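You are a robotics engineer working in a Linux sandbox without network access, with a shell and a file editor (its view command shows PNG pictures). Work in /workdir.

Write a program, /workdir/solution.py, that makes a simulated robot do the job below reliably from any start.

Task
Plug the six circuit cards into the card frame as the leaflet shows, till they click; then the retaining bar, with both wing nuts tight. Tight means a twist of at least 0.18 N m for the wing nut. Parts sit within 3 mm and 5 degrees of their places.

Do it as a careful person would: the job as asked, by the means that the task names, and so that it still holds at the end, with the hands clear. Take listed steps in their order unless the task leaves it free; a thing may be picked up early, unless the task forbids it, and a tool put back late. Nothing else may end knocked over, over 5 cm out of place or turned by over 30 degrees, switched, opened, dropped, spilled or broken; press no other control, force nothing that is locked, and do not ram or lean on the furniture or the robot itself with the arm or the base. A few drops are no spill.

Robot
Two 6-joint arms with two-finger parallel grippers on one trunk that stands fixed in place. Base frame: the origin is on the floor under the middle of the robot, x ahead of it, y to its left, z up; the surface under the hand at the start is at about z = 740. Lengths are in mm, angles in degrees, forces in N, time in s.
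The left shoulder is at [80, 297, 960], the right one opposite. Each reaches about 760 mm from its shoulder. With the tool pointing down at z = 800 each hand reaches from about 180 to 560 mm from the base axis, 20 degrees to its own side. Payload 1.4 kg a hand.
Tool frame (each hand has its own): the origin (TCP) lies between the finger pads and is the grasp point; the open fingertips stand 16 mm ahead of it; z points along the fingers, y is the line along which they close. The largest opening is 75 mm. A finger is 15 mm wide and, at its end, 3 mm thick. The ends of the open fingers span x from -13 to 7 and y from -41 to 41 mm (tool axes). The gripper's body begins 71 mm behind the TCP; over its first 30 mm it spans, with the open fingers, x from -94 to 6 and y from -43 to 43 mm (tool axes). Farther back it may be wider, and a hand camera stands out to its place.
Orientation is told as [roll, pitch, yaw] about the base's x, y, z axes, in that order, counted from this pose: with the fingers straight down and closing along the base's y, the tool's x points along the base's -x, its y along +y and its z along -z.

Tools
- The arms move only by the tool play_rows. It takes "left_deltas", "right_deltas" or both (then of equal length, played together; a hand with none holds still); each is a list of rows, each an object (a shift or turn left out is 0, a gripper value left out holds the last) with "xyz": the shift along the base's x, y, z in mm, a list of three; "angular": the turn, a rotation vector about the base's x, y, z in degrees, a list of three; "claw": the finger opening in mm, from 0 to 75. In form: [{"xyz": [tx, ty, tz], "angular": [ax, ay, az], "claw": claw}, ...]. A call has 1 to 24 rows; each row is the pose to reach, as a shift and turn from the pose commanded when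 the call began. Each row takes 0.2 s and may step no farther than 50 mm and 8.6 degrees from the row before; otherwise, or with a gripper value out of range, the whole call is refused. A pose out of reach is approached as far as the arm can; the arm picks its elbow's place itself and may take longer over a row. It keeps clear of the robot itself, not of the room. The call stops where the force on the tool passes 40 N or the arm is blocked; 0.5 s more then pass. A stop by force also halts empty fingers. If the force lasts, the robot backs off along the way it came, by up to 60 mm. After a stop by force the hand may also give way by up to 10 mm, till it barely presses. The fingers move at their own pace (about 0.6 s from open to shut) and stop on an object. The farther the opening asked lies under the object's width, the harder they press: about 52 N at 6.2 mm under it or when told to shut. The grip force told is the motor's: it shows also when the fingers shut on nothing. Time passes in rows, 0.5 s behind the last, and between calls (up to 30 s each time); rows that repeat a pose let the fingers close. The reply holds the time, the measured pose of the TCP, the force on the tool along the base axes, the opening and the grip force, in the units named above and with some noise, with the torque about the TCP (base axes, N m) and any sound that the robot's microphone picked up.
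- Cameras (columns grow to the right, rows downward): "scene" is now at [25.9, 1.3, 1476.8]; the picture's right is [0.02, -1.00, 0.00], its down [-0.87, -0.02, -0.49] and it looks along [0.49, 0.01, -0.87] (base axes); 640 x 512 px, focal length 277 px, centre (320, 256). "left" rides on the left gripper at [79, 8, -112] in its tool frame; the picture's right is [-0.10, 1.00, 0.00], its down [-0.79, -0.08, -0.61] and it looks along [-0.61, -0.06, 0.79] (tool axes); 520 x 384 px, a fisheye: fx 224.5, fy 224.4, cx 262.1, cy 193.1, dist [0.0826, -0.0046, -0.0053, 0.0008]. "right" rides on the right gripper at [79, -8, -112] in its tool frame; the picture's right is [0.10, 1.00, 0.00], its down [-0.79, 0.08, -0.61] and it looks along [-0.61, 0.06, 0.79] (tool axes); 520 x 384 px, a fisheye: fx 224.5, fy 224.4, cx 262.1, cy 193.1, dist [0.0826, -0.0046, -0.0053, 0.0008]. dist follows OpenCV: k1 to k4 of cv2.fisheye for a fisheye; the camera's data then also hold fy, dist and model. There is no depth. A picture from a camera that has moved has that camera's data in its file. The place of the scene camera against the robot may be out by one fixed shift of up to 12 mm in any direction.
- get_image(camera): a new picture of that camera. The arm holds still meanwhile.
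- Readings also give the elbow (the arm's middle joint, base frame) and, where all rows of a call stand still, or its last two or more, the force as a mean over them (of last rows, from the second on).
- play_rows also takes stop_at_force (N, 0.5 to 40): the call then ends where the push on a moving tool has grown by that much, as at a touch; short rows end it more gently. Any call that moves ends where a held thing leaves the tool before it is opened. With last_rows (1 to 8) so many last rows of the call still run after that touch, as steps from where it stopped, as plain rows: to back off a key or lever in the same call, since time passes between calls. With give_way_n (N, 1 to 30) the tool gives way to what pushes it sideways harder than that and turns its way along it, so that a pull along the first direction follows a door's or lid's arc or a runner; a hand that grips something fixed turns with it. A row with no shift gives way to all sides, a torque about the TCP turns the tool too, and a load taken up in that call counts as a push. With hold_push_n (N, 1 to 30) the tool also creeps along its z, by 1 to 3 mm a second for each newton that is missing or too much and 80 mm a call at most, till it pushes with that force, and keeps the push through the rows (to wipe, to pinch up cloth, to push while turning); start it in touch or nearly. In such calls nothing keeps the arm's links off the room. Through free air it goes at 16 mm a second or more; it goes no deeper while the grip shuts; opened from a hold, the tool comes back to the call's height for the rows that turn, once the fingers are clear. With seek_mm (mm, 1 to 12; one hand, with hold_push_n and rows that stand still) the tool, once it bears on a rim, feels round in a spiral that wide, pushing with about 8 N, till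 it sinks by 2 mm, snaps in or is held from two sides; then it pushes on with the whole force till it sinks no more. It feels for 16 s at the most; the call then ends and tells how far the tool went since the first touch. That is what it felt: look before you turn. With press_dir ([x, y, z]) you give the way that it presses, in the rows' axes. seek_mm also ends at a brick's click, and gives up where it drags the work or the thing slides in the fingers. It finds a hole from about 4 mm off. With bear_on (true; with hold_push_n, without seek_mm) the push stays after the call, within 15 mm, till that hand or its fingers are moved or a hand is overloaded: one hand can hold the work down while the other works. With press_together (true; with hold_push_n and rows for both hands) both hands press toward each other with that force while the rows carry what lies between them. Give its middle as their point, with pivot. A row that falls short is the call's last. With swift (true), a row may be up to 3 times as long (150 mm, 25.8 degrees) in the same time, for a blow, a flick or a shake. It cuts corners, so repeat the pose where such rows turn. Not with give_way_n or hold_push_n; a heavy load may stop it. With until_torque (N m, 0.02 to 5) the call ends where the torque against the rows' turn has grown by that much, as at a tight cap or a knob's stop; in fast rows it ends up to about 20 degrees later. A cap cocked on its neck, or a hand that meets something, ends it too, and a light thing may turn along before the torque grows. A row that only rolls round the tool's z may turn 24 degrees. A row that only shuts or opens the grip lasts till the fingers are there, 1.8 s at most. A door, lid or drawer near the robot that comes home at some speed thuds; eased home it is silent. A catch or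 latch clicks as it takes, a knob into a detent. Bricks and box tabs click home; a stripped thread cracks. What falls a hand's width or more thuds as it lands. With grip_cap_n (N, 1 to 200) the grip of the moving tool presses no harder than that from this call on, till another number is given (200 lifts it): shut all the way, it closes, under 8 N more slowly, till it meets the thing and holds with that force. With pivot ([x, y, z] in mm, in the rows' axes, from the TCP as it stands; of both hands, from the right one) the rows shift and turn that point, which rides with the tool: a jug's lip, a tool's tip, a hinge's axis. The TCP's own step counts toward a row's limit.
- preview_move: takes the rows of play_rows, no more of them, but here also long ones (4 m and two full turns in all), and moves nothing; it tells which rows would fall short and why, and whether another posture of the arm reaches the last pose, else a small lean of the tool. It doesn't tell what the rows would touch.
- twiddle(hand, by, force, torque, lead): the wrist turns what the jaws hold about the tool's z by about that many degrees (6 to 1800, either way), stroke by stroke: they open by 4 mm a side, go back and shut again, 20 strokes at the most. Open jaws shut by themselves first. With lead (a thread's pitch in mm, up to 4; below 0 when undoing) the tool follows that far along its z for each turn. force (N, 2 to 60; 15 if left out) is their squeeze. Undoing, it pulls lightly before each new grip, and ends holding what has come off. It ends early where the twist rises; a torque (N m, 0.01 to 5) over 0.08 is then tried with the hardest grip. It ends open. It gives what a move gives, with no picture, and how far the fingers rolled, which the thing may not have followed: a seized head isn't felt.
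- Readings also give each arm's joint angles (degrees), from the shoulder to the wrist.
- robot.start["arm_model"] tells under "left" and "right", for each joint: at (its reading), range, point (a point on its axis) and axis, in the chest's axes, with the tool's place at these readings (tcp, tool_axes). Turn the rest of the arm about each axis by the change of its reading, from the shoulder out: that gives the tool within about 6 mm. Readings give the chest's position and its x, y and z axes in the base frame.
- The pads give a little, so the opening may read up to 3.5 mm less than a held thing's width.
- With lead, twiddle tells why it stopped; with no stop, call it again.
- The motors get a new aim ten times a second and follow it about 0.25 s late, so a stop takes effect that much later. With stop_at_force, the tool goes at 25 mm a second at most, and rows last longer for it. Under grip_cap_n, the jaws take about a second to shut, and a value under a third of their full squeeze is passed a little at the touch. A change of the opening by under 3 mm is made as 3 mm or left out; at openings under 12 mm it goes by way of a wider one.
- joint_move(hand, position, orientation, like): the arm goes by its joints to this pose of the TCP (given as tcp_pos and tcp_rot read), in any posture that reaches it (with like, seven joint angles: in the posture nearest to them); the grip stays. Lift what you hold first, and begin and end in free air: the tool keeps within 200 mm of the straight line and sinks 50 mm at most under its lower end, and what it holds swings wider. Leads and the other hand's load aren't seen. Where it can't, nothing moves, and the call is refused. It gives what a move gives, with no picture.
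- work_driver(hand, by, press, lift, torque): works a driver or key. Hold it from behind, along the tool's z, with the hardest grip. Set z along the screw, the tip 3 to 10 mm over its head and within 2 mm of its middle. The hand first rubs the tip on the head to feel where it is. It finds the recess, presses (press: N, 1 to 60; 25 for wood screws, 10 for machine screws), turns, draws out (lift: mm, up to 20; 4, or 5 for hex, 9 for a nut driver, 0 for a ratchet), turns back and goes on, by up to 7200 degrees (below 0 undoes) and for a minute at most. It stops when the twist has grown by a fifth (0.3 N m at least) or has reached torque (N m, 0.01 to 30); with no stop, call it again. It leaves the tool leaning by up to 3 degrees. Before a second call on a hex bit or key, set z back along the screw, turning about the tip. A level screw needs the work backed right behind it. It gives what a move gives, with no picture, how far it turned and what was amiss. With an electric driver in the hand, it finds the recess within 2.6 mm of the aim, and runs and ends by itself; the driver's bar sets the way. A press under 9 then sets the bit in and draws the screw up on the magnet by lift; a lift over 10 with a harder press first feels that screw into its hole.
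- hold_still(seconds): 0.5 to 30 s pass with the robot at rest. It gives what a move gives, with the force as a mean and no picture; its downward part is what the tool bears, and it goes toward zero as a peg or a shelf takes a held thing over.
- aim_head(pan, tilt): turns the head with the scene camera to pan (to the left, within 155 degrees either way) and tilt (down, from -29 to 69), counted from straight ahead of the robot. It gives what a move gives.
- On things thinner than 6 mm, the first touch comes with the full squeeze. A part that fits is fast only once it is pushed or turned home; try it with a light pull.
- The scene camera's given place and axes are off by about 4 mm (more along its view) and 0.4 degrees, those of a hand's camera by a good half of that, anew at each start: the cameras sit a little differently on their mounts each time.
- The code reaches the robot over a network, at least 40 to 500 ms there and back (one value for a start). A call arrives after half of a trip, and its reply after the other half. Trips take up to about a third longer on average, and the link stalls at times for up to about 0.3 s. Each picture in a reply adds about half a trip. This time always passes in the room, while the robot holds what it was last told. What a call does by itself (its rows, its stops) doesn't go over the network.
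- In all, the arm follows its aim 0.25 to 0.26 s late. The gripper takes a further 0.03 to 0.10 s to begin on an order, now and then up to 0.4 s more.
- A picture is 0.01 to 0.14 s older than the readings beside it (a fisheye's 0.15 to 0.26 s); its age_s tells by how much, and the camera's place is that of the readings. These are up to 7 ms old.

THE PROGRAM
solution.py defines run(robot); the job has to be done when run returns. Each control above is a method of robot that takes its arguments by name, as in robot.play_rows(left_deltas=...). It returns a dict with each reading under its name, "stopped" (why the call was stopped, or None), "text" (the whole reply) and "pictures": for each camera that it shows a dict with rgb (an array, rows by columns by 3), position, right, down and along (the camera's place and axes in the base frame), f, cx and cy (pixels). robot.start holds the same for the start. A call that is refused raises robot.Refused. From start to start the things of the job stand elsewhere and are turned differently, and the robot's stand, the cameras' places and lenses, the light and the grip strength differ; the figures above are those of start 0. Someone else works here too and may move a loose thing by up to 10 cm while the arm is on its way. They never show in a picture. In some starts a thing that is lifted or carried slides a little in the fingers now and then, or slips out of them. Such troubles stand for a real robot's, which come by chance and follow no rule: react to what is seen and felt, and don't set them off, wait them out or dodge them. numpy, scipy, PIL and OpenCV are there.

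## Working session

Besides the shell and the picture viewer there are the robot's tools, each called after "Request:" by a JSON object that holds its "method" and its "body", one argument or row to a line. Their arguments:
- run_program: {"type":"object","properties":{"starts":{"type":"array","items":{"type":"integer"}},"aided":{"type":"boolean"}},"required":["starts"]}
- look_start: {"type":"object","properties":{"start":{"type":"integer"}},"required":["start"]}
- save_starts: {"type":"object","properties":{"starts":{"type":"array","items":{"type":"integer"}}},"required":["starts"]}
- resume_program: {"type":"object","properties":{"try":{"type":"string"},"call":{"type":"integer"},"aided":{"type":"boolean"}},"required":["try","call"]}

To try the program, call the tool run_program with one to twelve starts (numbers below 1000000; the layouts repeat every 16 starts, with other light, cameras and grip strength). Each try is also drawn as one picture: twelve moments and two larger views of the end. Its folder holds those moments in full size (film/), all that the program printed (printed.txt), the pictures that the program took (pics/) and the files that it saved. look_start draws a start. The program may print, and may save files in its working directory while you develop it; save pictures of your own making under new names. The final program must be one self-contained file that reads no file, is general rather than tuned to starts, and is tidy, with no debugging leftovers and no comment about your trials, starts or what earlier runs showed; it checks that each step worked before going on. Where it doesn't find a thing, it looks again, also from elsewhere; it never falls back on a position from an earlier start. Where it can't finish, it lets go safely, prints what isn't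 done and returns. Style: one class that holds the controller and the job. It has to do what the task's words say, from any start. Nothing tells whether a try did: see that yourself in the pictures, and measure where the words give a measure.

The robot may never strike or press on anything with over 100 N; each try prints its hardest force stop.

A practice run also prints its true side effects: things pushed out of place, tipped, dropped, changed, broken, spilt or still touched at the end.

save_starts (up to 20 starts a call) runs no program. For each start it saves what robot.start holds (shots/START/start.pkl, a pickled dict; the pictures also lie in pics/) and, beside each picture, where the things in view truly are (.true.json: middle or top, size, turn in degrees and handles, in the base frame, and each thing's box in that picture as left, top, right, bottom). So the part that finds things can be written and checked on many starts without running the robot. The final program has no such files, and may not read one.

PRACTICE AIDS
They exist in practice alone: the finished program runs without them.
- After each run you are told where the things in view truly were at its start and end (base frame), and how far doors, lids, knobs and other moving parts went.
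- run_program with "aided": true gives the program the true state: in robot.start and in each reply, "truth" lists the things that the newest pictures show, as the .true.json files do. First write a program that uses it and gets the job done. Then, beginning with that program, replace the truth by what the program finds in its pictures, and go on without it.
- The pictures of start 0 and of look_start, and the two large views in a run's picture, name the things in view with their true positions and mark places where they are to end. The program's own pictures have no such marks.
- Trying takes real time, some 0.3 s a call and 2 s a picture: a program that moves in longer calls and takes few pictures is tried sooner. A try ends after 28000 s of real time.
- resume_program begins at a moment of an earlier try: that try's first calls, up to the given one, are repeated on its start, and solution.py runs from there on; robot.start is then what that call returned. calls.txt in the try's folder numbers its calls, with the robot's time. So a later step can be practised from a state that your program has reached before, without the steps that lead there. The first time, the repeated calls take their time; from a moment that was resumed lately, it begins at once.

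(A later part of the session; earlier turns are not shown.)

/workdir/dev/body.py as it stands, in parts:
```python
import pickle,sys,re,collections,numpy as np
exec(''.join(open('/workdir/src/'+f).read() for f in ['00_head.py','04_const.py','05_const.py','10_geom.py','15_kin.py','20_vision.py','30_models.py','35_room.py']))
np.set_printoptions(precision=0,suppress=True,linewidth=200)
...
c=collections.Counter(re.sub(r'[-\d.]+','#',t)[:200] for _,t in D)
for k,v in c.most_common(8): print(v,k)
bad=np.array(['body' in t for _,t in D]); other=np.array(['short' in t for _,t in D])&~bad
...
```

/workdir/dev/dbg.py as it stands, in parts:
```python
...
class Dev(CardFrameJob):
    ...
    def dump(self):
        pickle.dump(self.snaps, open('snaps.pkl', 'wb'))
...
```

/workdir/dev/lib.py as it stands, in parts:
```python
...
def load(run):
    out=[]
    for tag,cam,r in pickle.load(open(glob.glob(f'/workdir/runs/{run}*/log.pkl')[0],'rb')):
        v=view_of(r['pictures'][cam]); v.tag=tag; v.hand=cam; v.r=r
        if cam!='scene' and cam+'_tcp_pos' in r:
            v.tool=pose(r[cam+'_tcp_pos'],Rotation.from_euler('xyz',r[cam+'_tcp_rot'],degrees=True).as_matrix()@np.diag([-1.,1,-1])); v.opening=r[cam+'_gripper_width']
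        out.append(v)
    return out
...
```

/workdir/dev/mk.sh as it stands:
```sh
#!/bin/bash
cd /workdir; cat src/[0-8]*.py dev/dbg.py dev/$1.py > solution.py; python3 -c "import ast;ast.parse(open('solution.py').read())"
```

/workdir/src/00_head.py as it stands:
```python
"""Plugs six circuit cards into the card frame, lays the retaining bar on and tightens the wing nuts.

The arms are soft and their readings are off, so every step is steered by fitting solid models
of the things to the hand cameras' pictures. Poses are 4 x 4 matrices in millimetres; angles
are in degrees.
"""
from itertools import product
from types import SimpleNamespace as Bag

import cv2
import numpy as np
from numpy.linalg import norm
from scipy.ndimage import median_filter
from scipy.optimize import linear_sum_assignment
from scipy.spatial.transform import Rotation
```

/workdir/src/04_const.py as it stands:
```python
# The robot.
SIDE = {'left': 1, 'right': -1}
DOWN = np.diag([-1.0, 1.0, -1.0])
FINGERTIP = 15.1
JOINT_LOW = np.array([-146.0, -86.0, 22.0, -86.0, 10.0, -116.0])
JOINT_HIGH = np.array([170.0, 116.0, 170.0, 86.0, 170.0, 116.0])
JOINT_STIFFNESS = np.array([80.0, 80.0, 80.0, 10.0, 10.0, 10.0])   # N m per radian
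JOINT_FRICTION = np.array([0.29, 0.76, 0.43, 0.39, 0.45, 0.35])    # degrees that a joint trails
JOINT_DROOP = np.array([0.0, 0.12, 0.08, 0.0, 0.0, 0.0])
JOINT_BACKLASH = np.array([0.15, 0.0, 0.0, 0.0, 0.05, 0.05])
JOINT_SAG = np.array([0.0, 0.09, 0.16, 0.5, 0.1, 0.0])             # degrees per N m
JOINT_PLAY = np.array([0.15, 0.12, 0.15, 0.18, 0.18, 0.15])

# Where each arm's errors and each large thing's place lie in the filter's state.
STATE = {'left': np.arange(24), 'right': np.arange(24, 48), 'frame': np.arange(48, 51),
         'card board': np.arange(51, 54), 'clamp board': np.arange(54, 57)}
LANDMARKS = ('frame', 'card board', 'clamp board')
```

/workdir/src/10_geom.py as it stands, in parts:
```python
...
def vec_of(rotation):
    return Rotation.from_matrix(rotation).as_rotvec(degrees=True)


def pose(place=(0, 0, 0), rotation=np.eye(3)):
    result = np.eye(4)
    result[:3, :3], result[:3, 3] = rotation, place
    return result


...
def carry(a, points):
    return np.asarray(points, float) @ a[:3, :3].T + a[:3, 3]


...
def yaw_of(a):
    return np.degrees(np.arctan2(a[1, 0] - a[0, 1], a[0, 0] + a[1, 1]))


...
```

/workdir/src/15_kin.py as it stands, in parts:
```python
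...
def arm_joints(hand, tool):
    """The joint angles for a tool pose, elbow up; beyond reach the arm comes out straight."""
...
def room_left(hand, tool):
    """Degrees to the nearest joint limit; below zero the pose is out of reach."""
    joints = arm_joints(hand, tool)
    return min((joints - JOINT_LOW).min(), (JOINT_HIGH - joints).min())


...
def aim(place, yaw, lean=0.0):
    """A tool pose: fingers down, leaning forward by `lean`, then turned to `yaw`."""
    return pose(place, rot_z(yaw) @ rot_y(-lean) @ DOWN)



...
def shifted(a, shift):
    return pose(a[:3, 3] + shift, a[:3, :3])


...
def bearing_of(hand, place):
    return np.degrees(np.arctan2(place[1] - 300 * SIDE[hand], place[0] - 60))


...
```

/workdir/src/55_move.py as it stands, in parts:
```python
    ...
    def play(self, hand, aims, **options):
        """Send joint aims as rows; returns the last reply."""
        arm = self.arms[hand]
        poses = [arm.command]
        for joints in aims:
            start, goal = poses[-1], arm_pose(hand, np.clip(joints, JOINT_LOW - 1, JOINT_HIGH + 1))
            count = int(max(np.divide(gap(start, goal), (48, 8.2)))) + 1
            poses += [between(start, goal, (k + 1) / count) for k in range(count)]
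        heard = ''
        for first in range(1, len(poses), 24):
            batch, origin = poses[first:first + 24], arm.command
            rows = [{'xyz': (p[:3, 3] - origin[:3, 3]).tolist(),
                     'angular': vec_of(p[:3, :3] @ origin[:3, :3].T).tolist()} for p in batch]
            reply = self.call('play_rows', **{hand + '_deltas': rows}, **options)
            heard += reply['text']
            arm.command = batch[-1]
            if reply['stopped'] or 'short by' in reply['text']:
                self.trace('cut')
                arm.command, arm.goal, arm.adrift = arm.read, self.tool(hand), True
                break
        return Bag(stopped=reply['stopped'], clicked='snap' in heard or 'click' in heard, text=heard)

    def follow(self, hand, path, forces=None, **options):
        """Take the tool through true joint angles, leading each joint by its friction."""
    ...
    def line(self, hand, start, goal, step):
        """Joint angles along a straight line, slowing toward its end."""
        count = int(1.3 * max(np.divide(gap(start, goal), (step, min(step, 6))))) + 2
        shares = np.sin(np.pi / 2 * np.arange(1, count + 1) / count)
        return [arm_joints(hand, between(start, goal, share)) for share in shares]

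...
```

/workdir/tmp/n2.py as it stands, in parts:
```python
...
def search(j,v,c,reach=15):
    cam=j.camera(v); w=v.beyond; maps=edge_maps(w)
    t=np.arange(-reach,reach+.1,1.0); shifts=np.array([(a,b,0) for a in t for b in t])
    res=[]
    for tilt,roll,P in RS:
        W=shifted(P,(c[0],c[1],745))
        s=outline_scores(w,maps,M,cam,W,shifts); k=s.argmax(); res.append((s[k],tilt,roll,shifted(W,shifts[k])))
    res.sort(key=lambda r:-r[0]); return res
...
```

```bash
cd /workdir; cat > dev/body2.py <<'EOF'
exec(open('/workdir/dev/body.py').read().split('best=[]')[0].replace('print(v,k)','pass'))
park=aim((200,-480,1000),-40)
short=np.array([float(re.search(r'short by ([\d.]+) mm',t).group(1)) if 'short by' in t else 0 for _,t in D])
print(np.percentile(short[bad],[5,25,50,75,95]))
ok=~bad&~other
img=np.full((1000,1500,3),255,np.uint8)
def links(t):
    j=arm_joints('right',t)
    return dict(tcp=t[:3,3],cam=carry(t,(79,-8,-112)),wrist=carry(t,(-44,0,-166.3)))
for k,key in enumerate(('tcp','cam','wrist')):
    for t,b,o,s,(_,tx) in zip(T,bad,ok,short,D):
        if not (b or o): continue
        p=links(t)[key]
        col=(0,160,0) if o else ((0,0,255) if 'no clear' in tx else (255,0,0))
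        cv2.circle(img,(int(k*500+ (p[0])*1.1+20),int(300-p[1]*1.6)),3,col,-1)
    for x in range(0,401,100): cv2.line(img,(int(k*500+x*1.1+20),0),(int(k*500+x*1.1+20),1000),(200,200,200))
for y in range(-400,101,100): cv2.line(img,(0,int(300-y*1.6)),(1500,int(300-y*1.6)),(200,200,200))
cv2.imwrite('/workdir/tmp/b.png',img)
EOF
python3 dev/body2.py
```

```text
[ 29. 112. 172. 283. 382.]
```

View /workdir/tmp/b.png

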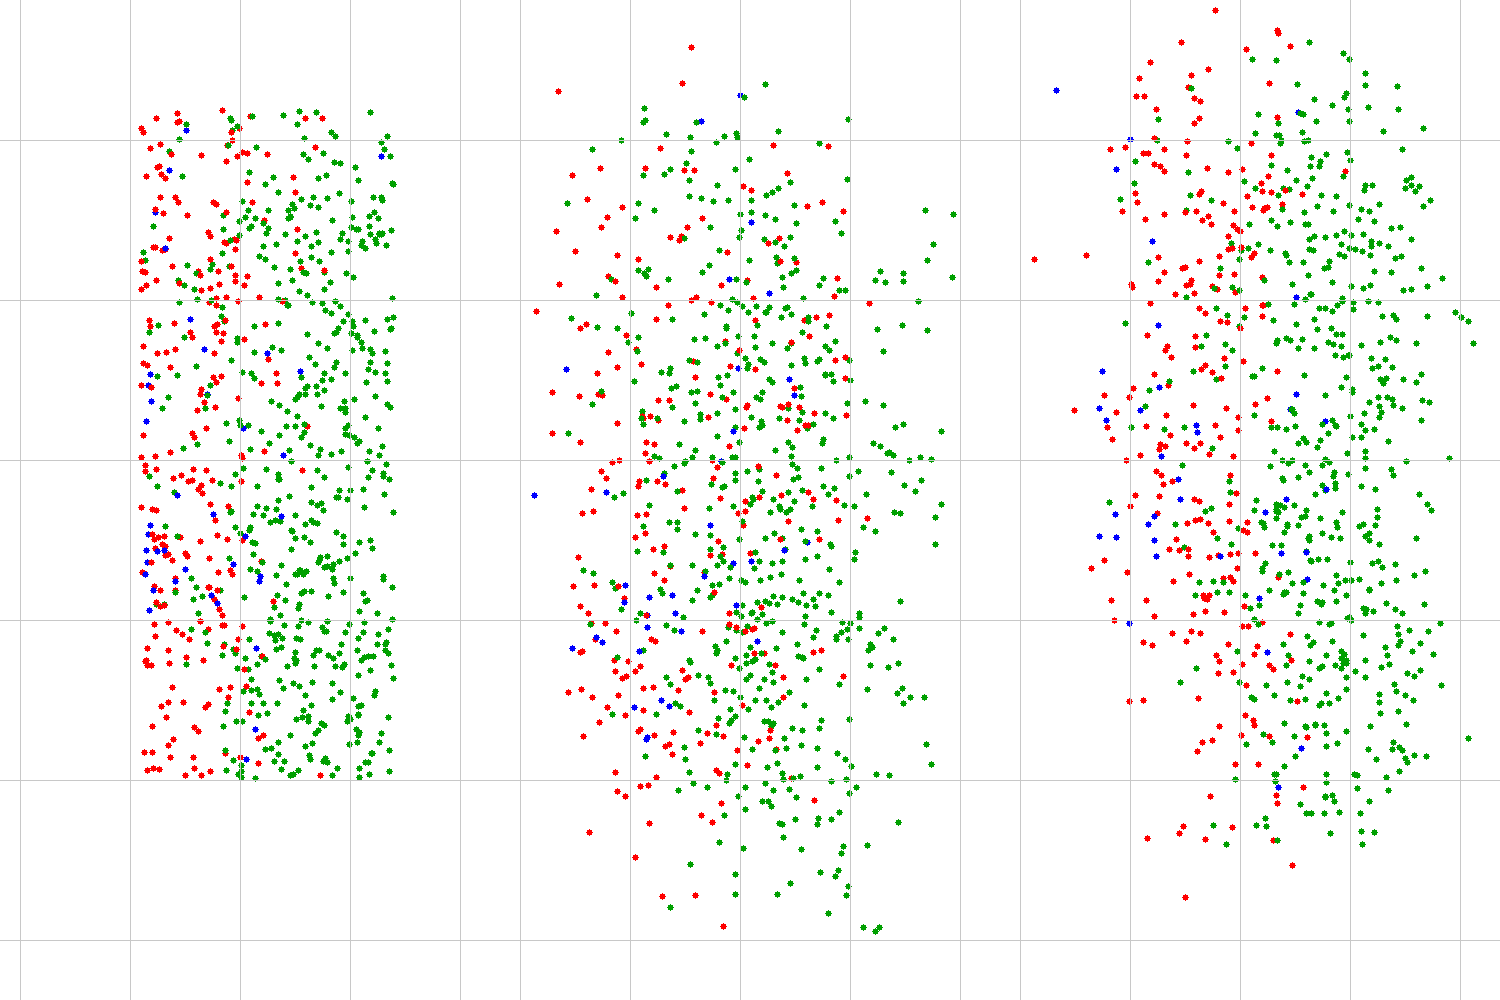

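```bash
cd /workdir; cat > dev/x11.py <<'EOF'
def main(j):
    for hand, goal in (('left',aim((200, 480, 1000), 40)),('right',aim((380,-180,950),20))):
        arm=j.arms[hand]
        j.follow(hand, np.linspace(arm_joints(hand, arm.goal), arm_joints(hand, goal), 14)[1:])
    hand='right'; arm=j.arms[hand]; rng=np.random.default_rng(int(j.robot.start['left_tcp_pos'][0]*10)); out=[]
    while len(out)<300:
        p=np.array([330,rng.uniform(-480,130),rng.uniform(750,980)])
        tool=aim(p,bearing_of(hand,p-(90,0,0))+rng.uniform(-95,95),rng.choice([0,0,rng.uniform(-35,45)]))
        ok=[room_left(hand,shifted(tool,(-d,0,0)))>2 for d in range(0,240,10)]
        far=10*(ok.index(False)-1) if False in ok else 230
        if far<60: continue
        rows=[{'xyz':(t[:3,3]-arm.command[:3,3]).tolist(),'angular':vec_of(t[:3,:3]@arm.command[:3,:3].T).tolist()} for t in (tool,shifted(tool,(-far,0,0)))]
        r=j.robot.preview_move(right_deltas=rows)
        out.append((tool,far,r['text']))
    pickle.dump(out,open('prev.pkl','wb'))
EOF
dev/mk.sh x11
```

```text
(no output)
```

Request:
{"method": "run_program", "body": {
  "starts": [0,5],
  "aided": true
}}

```text
start 0: the program ran to its end; ended at 30 s after 302 calls; force stops 0; side effects: none; picture: runs/028_start0/film.png
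truly, at the start (base frame, mm): card frame middle [412.0, 32.0, 804.0], turned -55.0 degrees; retaining bar middle [398.0, -212.0, 765.0], turned -4.0 degrees; yellow circuit card middle [421.0, 290.0, 789.0], turned -88.0 degrees; blue circuit card middle [303.0, 237.0, 789.0], turned -88.0 degrees; red circuit card middle [423.0, 246.0, 789.0], turned 92.0 degrees; white circuit card middle [300.0, 337.0, 789.0], turned -88.0 degrees; green circuit card middle [420.0, 340.0, 789.0], turned -88.0 degrees; black circuit card middle [301.0, 287.0, 789.0], turned -88.0 degrees; wing nut middle [309.0, -161.0, 756.0], turned 174.0 degrees; wing nut middle [502.0, -302.0, 756.0], turned -125.0 degrees; slotted board middle [391.0, 292.0, 753.0], turned -88.0 degrees; clamp board middle [395.0, -247.0, 751.0], turned -94.0 degrees
truly, at the end (base frame, mm): card frame middle [412.0, 32.0, 804.0], turned -55.0 degrees; retaining bar middle [398.0, -212.0, 765.0], turned -4.0 degrees; yellow circuit card middle [421.0, 290.0, 789.0], turned -88.0 degrees; blue circuit card middle [303.0, 237.0, 789.0], turned -88.0 degrees; red circuit card middle [423.0, 246.0, 789.0], turned 92.0 degrees; white circuit card middle [300.0, 337.0, 789.0], turned -88.0 degrees; green circuit card middle [420.0, 340.0, 789.0], turned -88.0 degrees; black circuit card middle [301.0, 287.0, 789.0], turned -88.0 degrees; wing nut middle [309.0, -161.0, 756.0], turned 174.0 degrees; wing nut middle [502.0, -302.0, 756.0], turned -125.0 degrees; clamp board middle [395.0, -247.0, 751.0], turned -94.0 degrees; putty tin middle [470.0, -475.0, 757.0], turned -100.0 degrees; slotted board middle [391.0, 292.0, 753.0], turned -88.0 degrees; record brush middle [565.0, -475.0, 759.0], turned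 -8.0 degrees; control unit leaflet middle [719.0, 25.0, 873.0], turned -88.0 degrees; fluid bottle middle [655.0, -480.0, 782.0], turned -90.0 degrees

start 5: the program ran to its end; ended at 41 s after 302 calls; force stops 0; side effects: none; picture: runs/028_start5/film.png
truly, at the start (base frame, mm): card frame middle [304.0, 74.0, 804.0], turned -33.0 degrees; retaining bar middle [350.0, -126.0, 765.0], turned -4.0 degrees; yellow circuit card middle [346.0, 316.0, 789.0], turned -89.0 degrees; blue circuit card middle [227.0, 263.0, 789.0], turned -89.0 degrees; red circuit card middle [347.0, 271.0, 789.0], turned 91.0 degrees; white circuit card middle [225.0, 363.0, 789.0], turned -89.0 degrees; green circuit card middle [345.0, 366.0, 789.0], turned -89.0 degrees; black circuit card middle [226.0, 313.0, 789.0], turned -89.0 degrees; wing nut middle [187.0, -162.0, 749.0], turned 33.0 degrees; wing nut middle [269.0, -230.0, 756.0], turned 71.0 degrees; slotted board middle [316.0, 318.0, 753.0], turned -89.0 degrees; clamp board middle [348.0, -161.0, 751.0], turned -94.0 degrees; control unit leaflet middle [648.0, 72.0, 873.0], turned -94.0 degrees
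truly, at the end (base frame, mm): card frame middle [304.0, 74.0, 804.0], turned -33.0 degrees; retaining bar middle [350.0, -126.0, 765.0], turned -4.0 degrees; yellow circuit card middle [346.0, 316.0, 789.0], turned -89.0 degrees; blue circuit card middle [227.0, 263.0, 789.0], turned -89.0 degrees; red circuit card middle [347.0, 271.0, 789.0], turned 91.0 degrees; white circuit card middle [225.0, 363.0, 789.0], turned -89.0 degrees; green circuit card middle [345.0, 366.0, 789.0], turned -89.0 degrees; black circuit card middle [226.0, 313.0, 789.0], turned -89.0 degrees; wing nut middle [187.0, -162.0, 749.0], turned 33.0 degrees; wing nut middle [269.0, -230.0, 756.0], turned 71.0 degrees; clamp board middle [348.0, -161.0, 751.0], turned -94.0 degrees; putty tin middle [420.0, -425.0, 757.0], turned -100.0 degrees; slotted board middle [316.0, 318.0, 753.0], turned -89.0 degrees; record brush middle [515.0, -425.0, 759.0], turned -8.0 degrees; fluid bottle middle [605.0, -430.0, 782.0], turned -90.0 degrees; control unit leaflet middle [648.0, 72.0, 873.0], turned -94.0 degrees
```

```bash
cd /workdir; cat > dev/body2.py <<'EOF'
import pickle,sys,re,collections,numpy as np
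exec(''.join(open('/workdir/src/'+f).read() for f in ['00_head.py','04_const.py','05_const.py','10_geom.py','15_kin.py','20_vision.py','30_models.py','35_room.py']))
np.set_printoptions(precision=0,suppress=True,linewidth=200)
D=pickle.load(open('/workdir/runs/028_start0/prev.pkl','rb'))+pickle.load(open('/workdir/runs/028_start5/prev.pkl','rb'))
c=collections.Counter(re.sub(r'by [-\d.]+|and [\d.]+','#',t)[:90] for _,_,t in D)
for k,v in c.most_common(6): print(v,k)
B=[];OK=[]
for t,far,tx in D:
    if 'every row' in tx: OK.append(shifted(t,(-far,0,0)))
    elif 'row 2 (row 2: the arm would meet' in tx: B.append(shifted(t,(-far+float(re.search(r'short by ([\d.]+) mm',tx).group(1)),0,0)))
print(len(B),len(OK))
pickle.dump((B,OK),open('/workdir/tmp/bound.pkl','wb'))
img=np.full((1000,1500,3),255,np.uint8)
for k,pt in enumerate(((0,0,0),(79,-8,-125),(-44,0,-166.3))):
    for S,isb in ((OK,0),(B,1)):
      for t in S:
        p=carry(t,pt); u=np.clip((t[2,3]-750)/230,0,1)
        cv2.circle(img,(int(k*500+ (p[0])*1.4+20),int(300-p[1]*1.4)),3,(255*u,0,255*(1-u)) if isb else (0,200,0),-1)
    for x in range(0,301,100): cv2.line(img,(int(k*500+x*1.4+20),0),(int(k*500+x*1.4+20),1000),(200,200,200))
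for y in range(-400,201,100): cv2.line(img,(0,int(300-y*1.4)),(1500,int(300-y*1.4)),(200,200,200))
cv2.imwrite('/workdir/tmp/b.png',img)
EOF
python3 dev/body2.py
```

```text
434 right hand would fall short: row 2 (row 2: the arm would meet the robot's body; short # mm
166 every row is in reach
434 166
```

View /workdir/tmp/b.png

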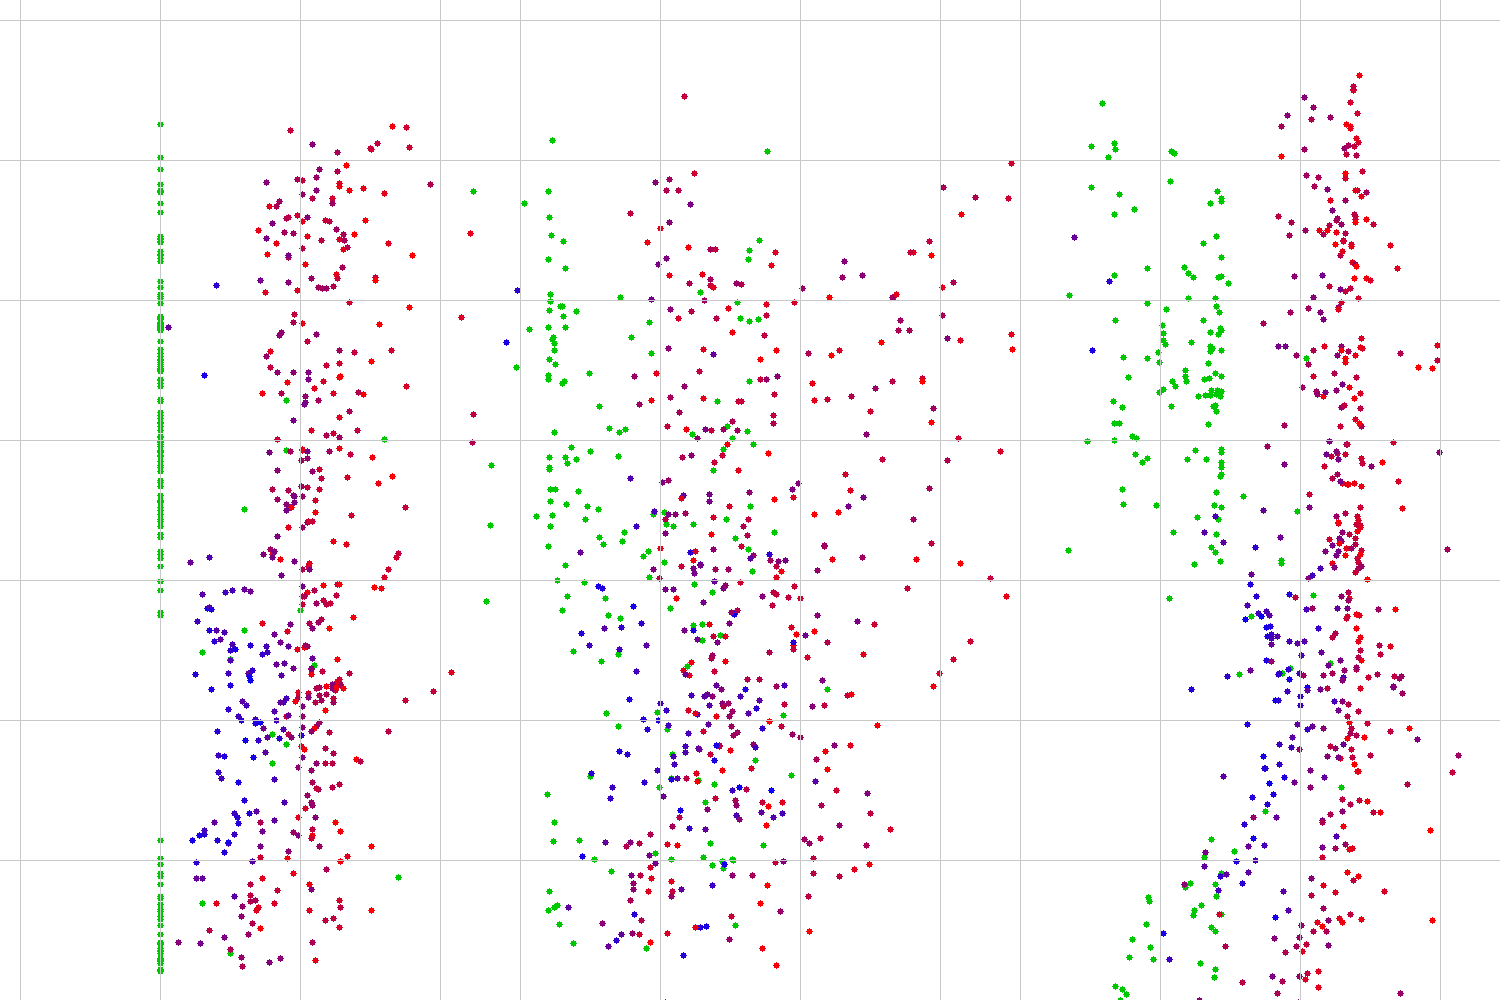

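```bash
cd /workdir; cat > dev/body3.py <<'EOF'
import pickle,sys,re,collections,numpy as np
exec(''.join(open('/workdir/src/'+f).read() for f in ['00_head.py','04_const.py','05_const.py','10_geom.py','15_kin.py','20_vision.py','30_models.py','35_room.py']))
np.set_printoptions(precision=1,suppress=True,linewidth=200)
B,OK=pickle.load(open('/workdir/tmp/bound.pkl','rb')); B=np.array(B);OK=np.array(OK)
from scipy.optimize import least_squares
def dist(T,p):
    # capsule along the roll axis against a box and a vertical cylinder at the shoulder
    x0,za,zb,xw,zt,r,zc,rc=p
    pts=np.array([[x0,0,z] for z in np.linspace(za,zb,12)])
    P=np.einsum('nij,kj->nki',T[:,:3,:3],pts)+T[:,None,:3,3]
    d1=np.hypot(np.maximum(P[...,0]-xw,0),np.maximum(P[...,2]-zt,0))-r
    d2=np.hypot(np.hypot(P[...,0]-60,P[...,1]+300),np.maximum(P[...,2]-zc,0))-rc
    return np.minimum(d1,d2).min(1)
r=least_squares(lambda p:np.r_[dist(B,p),np.minimum(dist(OK,p),0)],[-44,-60,-170,160,900,70,1000,130],loss='soft_l1',f_scale=3)
print(r.x, np.percentile(dist(B,r.x),[0,1,5,25,50,75,95,99,100]),np.sort(dist(OK,r.x))[:8])
img=np.full((900,1200,3),255,np.uint8)
for S,col in ((OK,(0,200,0)),(B,(0,0,255))):
  for t in S:
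    for k,z in enumerate((-80,-120,-166)):
        p=carry(t,(-44,0,z))
        if abs(p[1]+300)>150: cv2.circle(img,(int(k*400+p[0]*1.3),int(900-(p[2]-780)*2.2)),3,col,-1)
for z in range(800,1200,50): cv2.line(img,(0,int(900-(z-780)*2.2)),(1200,int(900-(z-780)*2.2)),(200,200,200))
for k in range(3):
  for x in range(0,301,50): cv2.line(img,(int(k*400+x*1.3),0),(int(k*400+x*1.3),900),(200,200,200))
cv2.imwrite('/workdir/tmp/b.png',img)
EOF
python3 dev/body3.py
```

```text
[ -38.6 -126.1 -464.   301.9 1096.4   -0.   874.6  138.8] [0. 0. 0. 0. 0. 0. 0. 0. 0.] [0. 0. 0. 0. 0. 0. 0. 0.]
```

View /workdir/tmp/b.png

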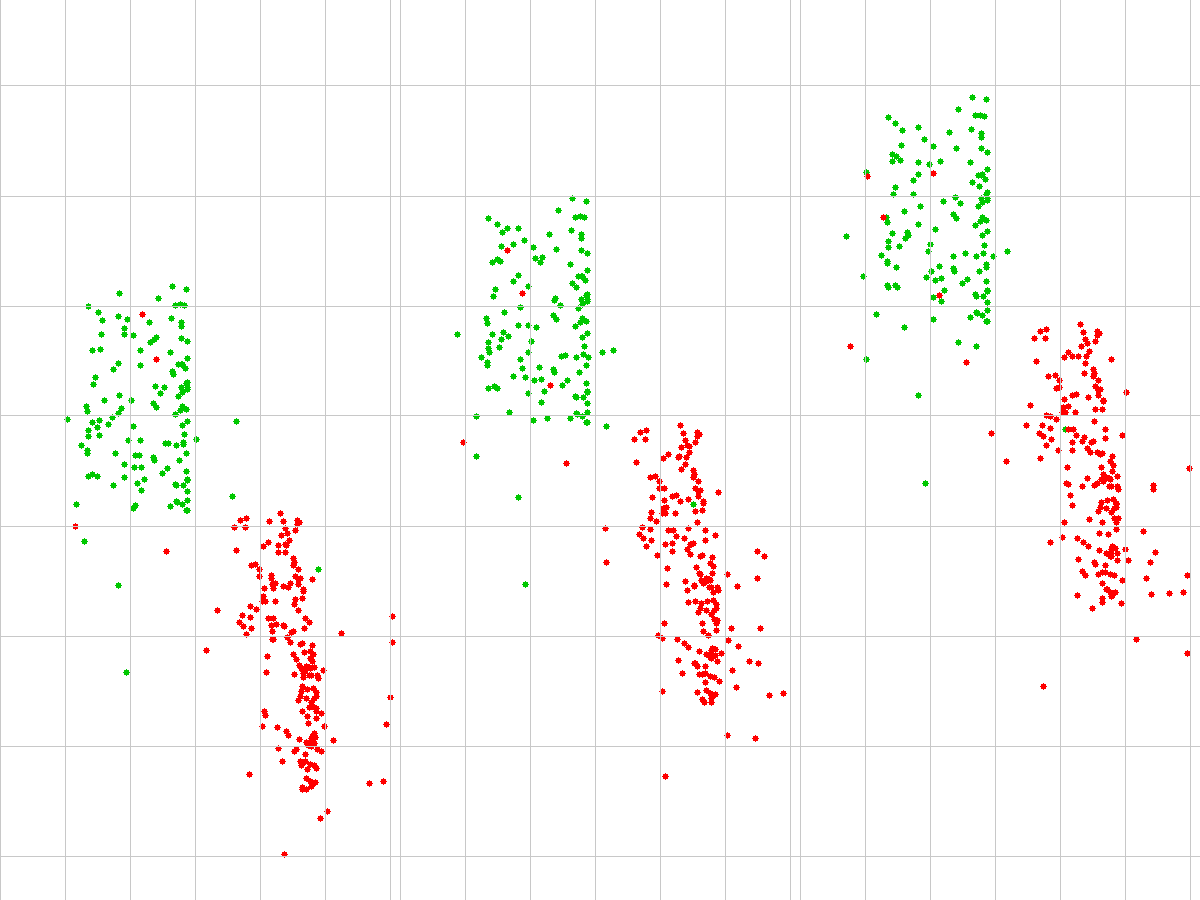

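```bash
cd /workdir; cat > dev/body4.py <<'EOF'
exec(open('/workdir/dev/body3.py').read().split('from scipy')[0])
from scipy.optimize import least_squares
def sd(q): return norm(np.maximum(q,0),axis=-1)+np.minimum(q.max(-1),0)
def dist(T,p,parts=False):
    x0,za,xw,zt,r,yw,zc,rc,xc=p
    P=np.einsum('nij,j->ni',T[:,:3,:3],[x0,0,za])+T[:,:3,3]
    d1=sd(np.stack([P[...,0]-xw,P[...,2]-zt,-P[...,1]-yw],-1))-r
    W=np.einsum('nij,j->ni',T[:,:3,:3],[-44,0,zc])+T[:,:3,3]
    d2=np.hypot(W[:,0]-xc,W[:,1]+300)-rc
    return (d1,d2) if parts else np.minimum(d1,d2)
for za in (0,-40,-80,-130):
  r=least_squares(lambda p:np.r_[dist(B,p),np.minimum(dist(OK,p),0)],[-44,za,200,840-za,40,450,-120,140,60],loss='cauchy',f_scale=5)
  print(round(r.cost),r.x, np.percentile(dist(B,r.x),[0,1,5,25,50,75,95,99,100]),np.sort(dist(OK,r.x))[:8])
d=dist(B,r.x)
for t,e in sorted(zip(B.tolist(),d),key=lambda a:-abs(a[1]))[:25]:
    t=np.array(t); h=t@pose(rotation=DOWN); yaw=np.degrees(np.arctan2(-h[0,1],h[1,1])); lean=np.degrees(np.arcsin(h[2,0]))
    print(round(e),t[:3,3],round(yaw),round(lean),arm_joints('right',t).round())
EOF
python3 dev/body4.py
```

```text
7071 [-40.9 -44.2 169.1 855.6  68.5 403.1 -20.6 135.   60. ] [-41.  -26.7 -19.2  -5.    0.6   6.1  34.6  78.4  93.9] [-20.2 -14.4  -6.7  -6.6  -6.   -5.5  -4.2  -3.3]
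7070 [-40.1 -44.7 168.  855.2  69.2 420.5 -20.6 135.   60. ] [-39.7 -30.7 -20.2  -5.9   0.3   5.7  33.7  77.9  93.4] [-20.2 -14.   -6.7  -6.6  -6.   -5.5  -4.2  -3.3]
7108 [-41.1 -43.3 170.  855.4  67.7 403.1 -67.8 157.1  35.5] [-41.6 -28.8 -19.   -5.1   0.7   5.8  34.3  78.9  94.3] [-24.6 -18.6 -15.5 -14.8 -14.4 -13.  -12.6 -10.8]
7071 [-40.9 -44.2 169.1 855.6  68.5 403.1 -20.6 135.   60. ] [-41.  -26.7 -19.2  -5.    0.6   6.1  34.6  78.4  93.9] [-20.2 -14.4  -6.7  -6.6  -6.   -5.5  -4.2  -3.3]
94 [132.  -53.8 957.8] -13 43 [ 92.   3. 111.  80. 132. 109.]
88 [ 323.  -101.9  820.3] -9 42 [ 49.  11. 138.   4. 125.  49.]
87 [324.  -81.6 808.3] -3 43 [ 50.  15. 138.  -2. 123.  44.]
82 [322.   47.3 772.2] 6 45 [ 62.  36. 115.  -0. 126.  47.]
81 [315.  -12.4 782.1] -22 39 [ 59.  34. 111.  28. 128.  79.]
72 [140.   10.6 936.3] -2 41 [ 89.  10. 106.  65. 131.  91.]
72 [ 308.  -266.3  777.1] -32 41 [ 22.   7. 161. -15. 122.  46.]
68 [ 295.  -279.8  803. ] -35 30 [ 13.  -3. 154.   8. 112.  44.]
60 [ 251.  -436.3  753.5] -9 0 [-31.  25. 134.  21.  90. -22.]
54 [251.  -43.6 753.8] -7 0 [ 47.  35. 116.  30.  90.  53.]
53 [ 251.  -390.1  751.7] 15 0 [-19.  21. 141.  18.  90. -33.]
53 [ 275.  -286.   799.4] 32 25 [ -1.  -7. 158.   7.  77. -30.]
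44 [245.  -67.5 753.1] 26 0 [ 48.  34. 117.  29.  90.  22.]
44 [ 189.  -359.2  909.5] -33 0 [-27. -17. 135.  62.  90.   6.]
-41 [227.  105.5 829.5] 156 0 [ 73.  44.  78.  58.  90. -82.]
39 [ 253.  -205.1  754.9] -46 7 [ 21.  15. 148.  15.  97.  67.]
39 [ 190.  -284.5  917. ] 20 0 [ 10. -21. 136.  65.  90. -10.]
-38 [234.   37.3 823.5] 156 0 [ 69.  32. 101.  48.  90. -87.]
38 [ 209.  -256.1  888.2] 34 12 [ 17. -26. 145.  50.  87. -16.]
38 [ 223.  -277.6  859.8] 2 0 [  7.  -7. 140.  47.  90.   5.]
38 [ 240.  -328.4  754.1] 30 0 [ -2.  16. 148.  16.  90. -32.]
38 [ 223.  -274.3  859.1] -3 0 [  6.  -7. 140.  47.  90.   9.]
-37 [230.   23.2 828.3] 149 0 [ 69.  29. 103.  47.  90. -79.]
37 [ 113.  -459.3  858.4] -70 0 [-71.  -6. 139.  47.  90.  -1.]
36 [ 229.  -274.8  839.3] 8 0 [  8.  -3. 141.  41.  90.   0.]
```

```bash
cd /workdir; cat > dev/body4.py <<'EOF'
exec(open('/workdir/dev/body3.py').read().split('from scipy')[0])
from scipy.optimize import least_squares
def sd(q): return norm(np.maximum(q,0),axis=-1)+np.minimum(q.max(-1),0)
def dist(T,p,parts=False):
    xw,zt,yw,xc,rc,zc=p[:6]; S=p[6:].reshape(-1,3); out=[]
    for x0,z0,r in S:
        P=np.einsum('nij,j->ni',T[:,:3,:3],[x0,0,z0])+T[:,:3,3]
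        out.append(sd(np.stack([P[...,0]-xw,P[...,2]-zt,-P[...,1]-yw],-1))-r)
        out.append(sd(np.stack([np.hypot(P[:,0]-xc,P[:,1]+300)-rc,P[:,2]-zc],-1))-r)
    return np.array(out) if parts else np.min(out,0)
rng=np.random.default_rng(0); res=[]
for k in range(30):
  p0=np.array([170,856,420,60,60,1050, -40,-60,65, 79,-112,30, -10,-5,20, -44,-160,50.])+rng.normal(0,12,18)
  r=least_squares(lambda p:np.r_[dist(B,p),np.minimum(dist(OK,p),0)],p0,loss='cauchy',f_scale=5,max_nfev=80)
  res.append((r.cost,r.x))
for c,x in sorted(res,key=lambda a:a[0])[:4]:
  print(round(c),x, np.percentile(dist(B,x),[0,1,5,25,50,75,95,99,100]),np.sort(dist(OK,x))[:5],np.bincount(dist(B,x,True).argmin(0)))
x=min(res,key=lambda a:a[0])[1]; d=dist(B,x)
for t,e in sorted(zip(B.tolist(),d),key=lambda a:-abs(a[1]))[:22]:
    t=np.array(t); h=t@pose(rotation=DOWN); yaw=np.degrees(np.arctan2(-h[0,1],h[1,1])); lean=np.degrees(np.arcsin(h[2,0]))
    print(round(e),t[:3,3],round(yaw),round(lean),arm_joints('right',t).round())
EOF
python3 dev/body4.py
```

```text
4639 [ 256.9  919.   496.9   50.7  166.6 1044.3  -43.4  -77.9  -18.7  108.7  -52.3 -103.2  -22.7   -5.3  -43.    51.1 -115.3  -51.9] [-26.5 -23.8 -15.6  -5.2  -0.    3.8  10.1  25.4 101.2] [-15.  -12.8 -12.2 -11.5  -8. ] [160  58  10  23 127  22  15  19]
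4719 [ 262.3  923.5  502.5   60.9  159.6 1058.   -43.9  -76.2  -24.3   63.7 -110.2  -61.9  -22.7   -3.8  -48.6  -12.2 -127.1  -32.9] [-30.6 -24.3 -15.8  -4.8   0.2   3.9  10.7  21.5 101.2] [-11.1  -7.5  -7.   -5.1  -4.3] [155  48  17  38 128  15  12  21]
5093 [ 171.7  854.5  403.6   57.    70.3  999.   -42.3  -78.    67.7   85.1 -113.7   13.1  -22.   -22.2   47.5  -41.9  -79.8   66.5] [-27.1 -24.3 -16.2  -4.4   0.1   4.6  12.2  27.5  87.1] [-17.  -11.3  -9.8  -8.1  -8.1] [132  47  19  41 172  23]
5096 [ 177.9  851.1  409.9   56.7   70.9 1013.3  -41.4  -67.5   61.7   90.2 -106.1    7.   -23.8  -11.6   39.2  -30.8 -123.4   63. ] [-28.6 -24.7 -15.9  -4.9   0.4   4.2  12.4  25.7  92.2] [-15.2 -14.   -7.1  -5.7  -5.5] [161  43  18  44 135   3   6  24]
101 [132.  -53.8 957.8] -13 43 [ 92.   3. 111.  80. 132. 109.]
79 [140.   10.6 936.3] -2 41 [ 89.  10. 106.  65. 131.  91.]
28 [ 190.  -284.5  917. ] 20 0 [ 10. -21. 136.  65.  90. -10.]
-26 [ 165.  -417.2  811.2] -10 0 [-40.  -2. 149.  33.  90. -30.]
26 [ 173.  -253.1  931.1] 25 0 [ 23. -23. 134.  69.  90.  -1.]
26 [ 183.  -300.3  917.1] 18 0 [  5. -23. 137.  66.  90. -13.]
-26 [ 170.  -433.9  778.6] -14 0 [-43.   9. 148.  23.  90. -29.]
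-25 [170.   49.5 769. ] 0 0 [ 66.  39. 104.  38.  90.  66.]
-25 [ 228.  -428.7  789.9] 7 45 [-59.  -4. 166.  -5.  50. -58.]
-24 [ 165.  -425.   804.9] -11 -10 [-38.  10. 141.  38.  95. -27.]
24 [ 176.  -247.3  916.2] 43 2 [ 29. -24. 138.  64.  90. -14.]
-23 [ 172.  -448.9  753.9] 1 0 [-43.  16. 149.  16.  90. -45.]
-23 [ 172.  -397.9  794.3] -1 0 [-32.  -0. 153.  28.  90. -32.]
23 [ 158.  -469.4  846.9] -18 0 [-53.  -0. 137.  43.  90. -34.]
-23 [ 153.  -425.9  895.5] -85 45 [-25. -53. 159.  48. 127.  50.]
-22 [ 173.  -413.5  776.6] -6 0 [-37.   7. 152.  22.  90. -31.]
-22 [173.  -67.  763.1] -2 0 [ 56.  23. 133.  24.  90.  58.]
-22 [ 199.  -280.3  781.4] 4 0 [  7.   3. 154.  23.  90.   3.]
21 [ 189.  -359.2  909.5] -33 0 [-27. -17. 135.  62.  90.   6.]
-20 [ 125.  -267.3  947.1] 40 -16 [ 34. -20. 133.  82.  92.  -6.]
-19 [ 172.  -373.2  822. ] 0 0 [-25. -10. 152.  37.  90. -25.]
-19 [ 192.  -310.7  812.4] 17 0 [  1.  -7. 153.  34.  90. -16.]
```

```bash
cd /workdir; cat > dev/body5.py <<'EOF'
exec(open('/workdir/dev/body3.py').read().split('from scipy')[0])
from scipy.optimize import least_squares
def sd(q): return norm(np.maximum(q,0),axis=-1)+np.minimum(q.max(-1),0)
def dist(T,p,parts=False):
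    xw,zt,yw,xc,rc,zc,m=p[:7]; S=p[7:].reshape(-1,3); out=[]
    for s in S:
      for sy in (-1,1):
        P=np.einsum('nij,j->ni',T[:,:3,:3],s*(1,sy,1))+T[:,:3,3]
        out.append(sd(np.stack([P[...,0]-xw,P[...,2]-zt,-P[...,1]-yw],-1))-m)
        out.append(sd(np.stack([np.hypot(P[:,0]-xc,P[:,1]+300)-rc,P[:,2]-zc],-1))-m)
    return np.array(out) if parts else np.min(out,0)
rng=np.random.default_rng(0); res=[]
for k in range(16):
  p0=np.array([150,850,400,60,70,1000,10, 0,45,15, -44,70,-70, 90,15,-112, -44,30,-170, -94,40,-80.])+rng.normal(0,10,22)
  r=least_squares(lambda p:np.r_[dist(B,p),np.minimum(dist(OK,p),0),(p[6]-10)*0.3,(p[7]-3),p[9]-15],p0,loss='cauchy',f_scale=4,max_nfev=60)
  res.append((r.cost,r.x))
for c,x in sorted(res,key=lambda a:a[0])[:3]:
  print(round(c),x, np.percentile(dist(B,x),[0,1,5,25,50,75,95,99,100]),np.sort(dist(OK,x))[:5],np.bincount(dist(B,x,True).argmin(0)))
x=min(res,key=lambda a:a[0])[1]; d=dist(B,x)
for t,e in sorted(zip(B.tolist(),d),key=lambda a:-abs(a[1]))[:14]:
    t=np.array(t); h=t@pose(rotation=DOWN); yaw=np.degrees(np.arctan2(-h[0,1],h[1,1])); lean=np.degrees(np.arcsin(h[2,0]))
    print(round(e),t[:3,3],round(yaw),round(lean),arm_joints('right',t).round())
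L=[t for t in B if t[2,2]<-0.999 and t[1,3]>-200 and t[2,3]<790]
for t in sorted(L,key=lambda t:yaw_of(t@pose(rotation=DOWN))): print(round(yaw_of(t@pose(rotation=DOWN))),t[:3,3].round(),end='; ')
EOF
python3 dev/body5.py
```

```text
1764 [ 154.9  860.8  423.7   53.8   64.1  973.4   19.3   -0.5   37.5   -0.7   -0.9   54.3  -52.    88.    -2.1 -124.9  -38.2  -45.3  -37.9  -89.1   53.1  -58.1] [-24.6 -16.   -5.3  -1.3   0.1   1.7   8.7  39.   78.5] [-11.1  -6.2  -4.2  -2.4  -2.4] [48 11 76 20 45 24 79 20 12 16 10 18 12  3  1  0  0  0 39]
1785 [ 153.1  859.7  422.8   53.9   62.2  971.8   20.6    0.1   37.6   -0.2   -0.4   54.6  -51.4   88.6   -2.1 -124.7  -37.7  -42.2  -29.9  -89.4   53.5  -56.7] [-24.8 -16.1  -5.4  -1.3   0.1   1.8   8.5  38.6  77.5] [-11.3  -6.9  -4.3  -3.1  -3.1] [49 11 75 19 45 23 78 20 11 16 11 18 13  3  1  0  0  0 41]
1927 [ 153.1  860.3  421.9   43.9   71.7  969.5   22.4   -1.7   37.    -2.7   -1.7   53.2  -52.4   84.8    0.2 -124.9  146.8  174.2 -348.   -88.8   51.5  -55.1] [-22.3 -13.9  -6.7  -1.3   0.1   1.7   8.9  38.7  78.1] [-17.9 -10.2  -8.2  -6.   -5.8] [49 13 76 23 44 22 81 20 13 18  8 16  0  1  0  0  1  0 49]
78 [132.  -53.8 957.8] -13 43 [ 92.   3. 111.  80. 132. 109.]
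57 [140.   10.6 936.3] -2 41 [ 89.  10. 106.  65. 131.  91.]
49 [ 173.  -253.1  931.1] 25 0 [ 23. -23. 134.  69.  90.  -1.]
42 [ 190.  -284.5  917. ] 20 0 [ 10. -21. 136.  65.  90. -10.]
40 [ 183.  -300.3  917.1] 18 0 [  5. -23. 137.  66.  90. -13.]
37 [ 176.  -247.3  916.2] 43 2 [ 29. -24. 138.  64.  90. -14.]
33 [ 132.  -381.9  939.9] -52 0 [-50. -27. 134.  73.  90.   2.]
32 [ 189.  -359.2  909.5] -33 0 [-27. -17. 135.  62.  90.   6.]
27 [ 152.  -246.4  911.2] 41 -14 [ 35. -11. 135.  70.  91.  -6.]
25 [ 166.  -400.7  904.2] -54 0 [-46. -16. 136.  60.  90.   8.]
-25 [ 199.  -280.3  781.4] 4 0 [  7.   3. 154.  23.  90.   3.]
21 [ 135.  -235.7  948. ] 48 0 [ 43. -29. 134.  76.  90.  -5.]
-20 [ 192.  -310.7  812.4] 17 0 [  1.  -7. 153.  34.  90. -16.]
-18 [ 191.  -237.   781.4] 14 0 [ 23.   4. 153.  23.  90.   9.]
-43 [ 211. -152.  762.]; -33 [ 202. -107.  771.]; -32 [202. -16. 771.]; -21 [ 192. -162.  776.]; -9 [ 180. -182.  769.]; -7 [251. -44. 754.]; -2 [173. -67. 763.]; 0 [170.  50. 769.]; 5 [179. -37. 775.]; 6 [178.  67. 775.]; 11 [183.  40. 767.]; 15 [ 186. -185.  764.]; 19 [191. -59. 763.]; 22 [ 194. -149.  763.]; 26 [245. -67. 753.]; 27 [198.   7. 780.]; 30 [202.  56. 773.]; 31 [ 202. -108.  790.]; 35 [ 207. -188.  778.]; 37 [205.  45. 773.]; 37 [208. -93. 786.]; 42 [210. -63. 774.]; 63 [ 224. -173.  769.]; 63 [224. -67. 783.]; 65 [223.  73. 788.]; 72 [226.  18. 770.]; 79 [228.  81. 755.]; 81 [ 228. -106.  766.]; 84 [228.  43. 786.]; 93 [ 233. -175.  773.]; 98 [239.  47. 751.]; 102 [245.  79. 772.]; 107 [251. 107. 770.]; 108 [ 252. -113.  762.]; 109 [254.  14. 752.]; 112 [257. -17. 753.]; 114 [ 260. -198.  784.]; 116 [260.  76. 775.]; 122 [ 266. -126.  754.]; 123 [266. 124. 761.]; 139 [276. -61. 786.]; 152 [278.  -5. 754.]; 
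```

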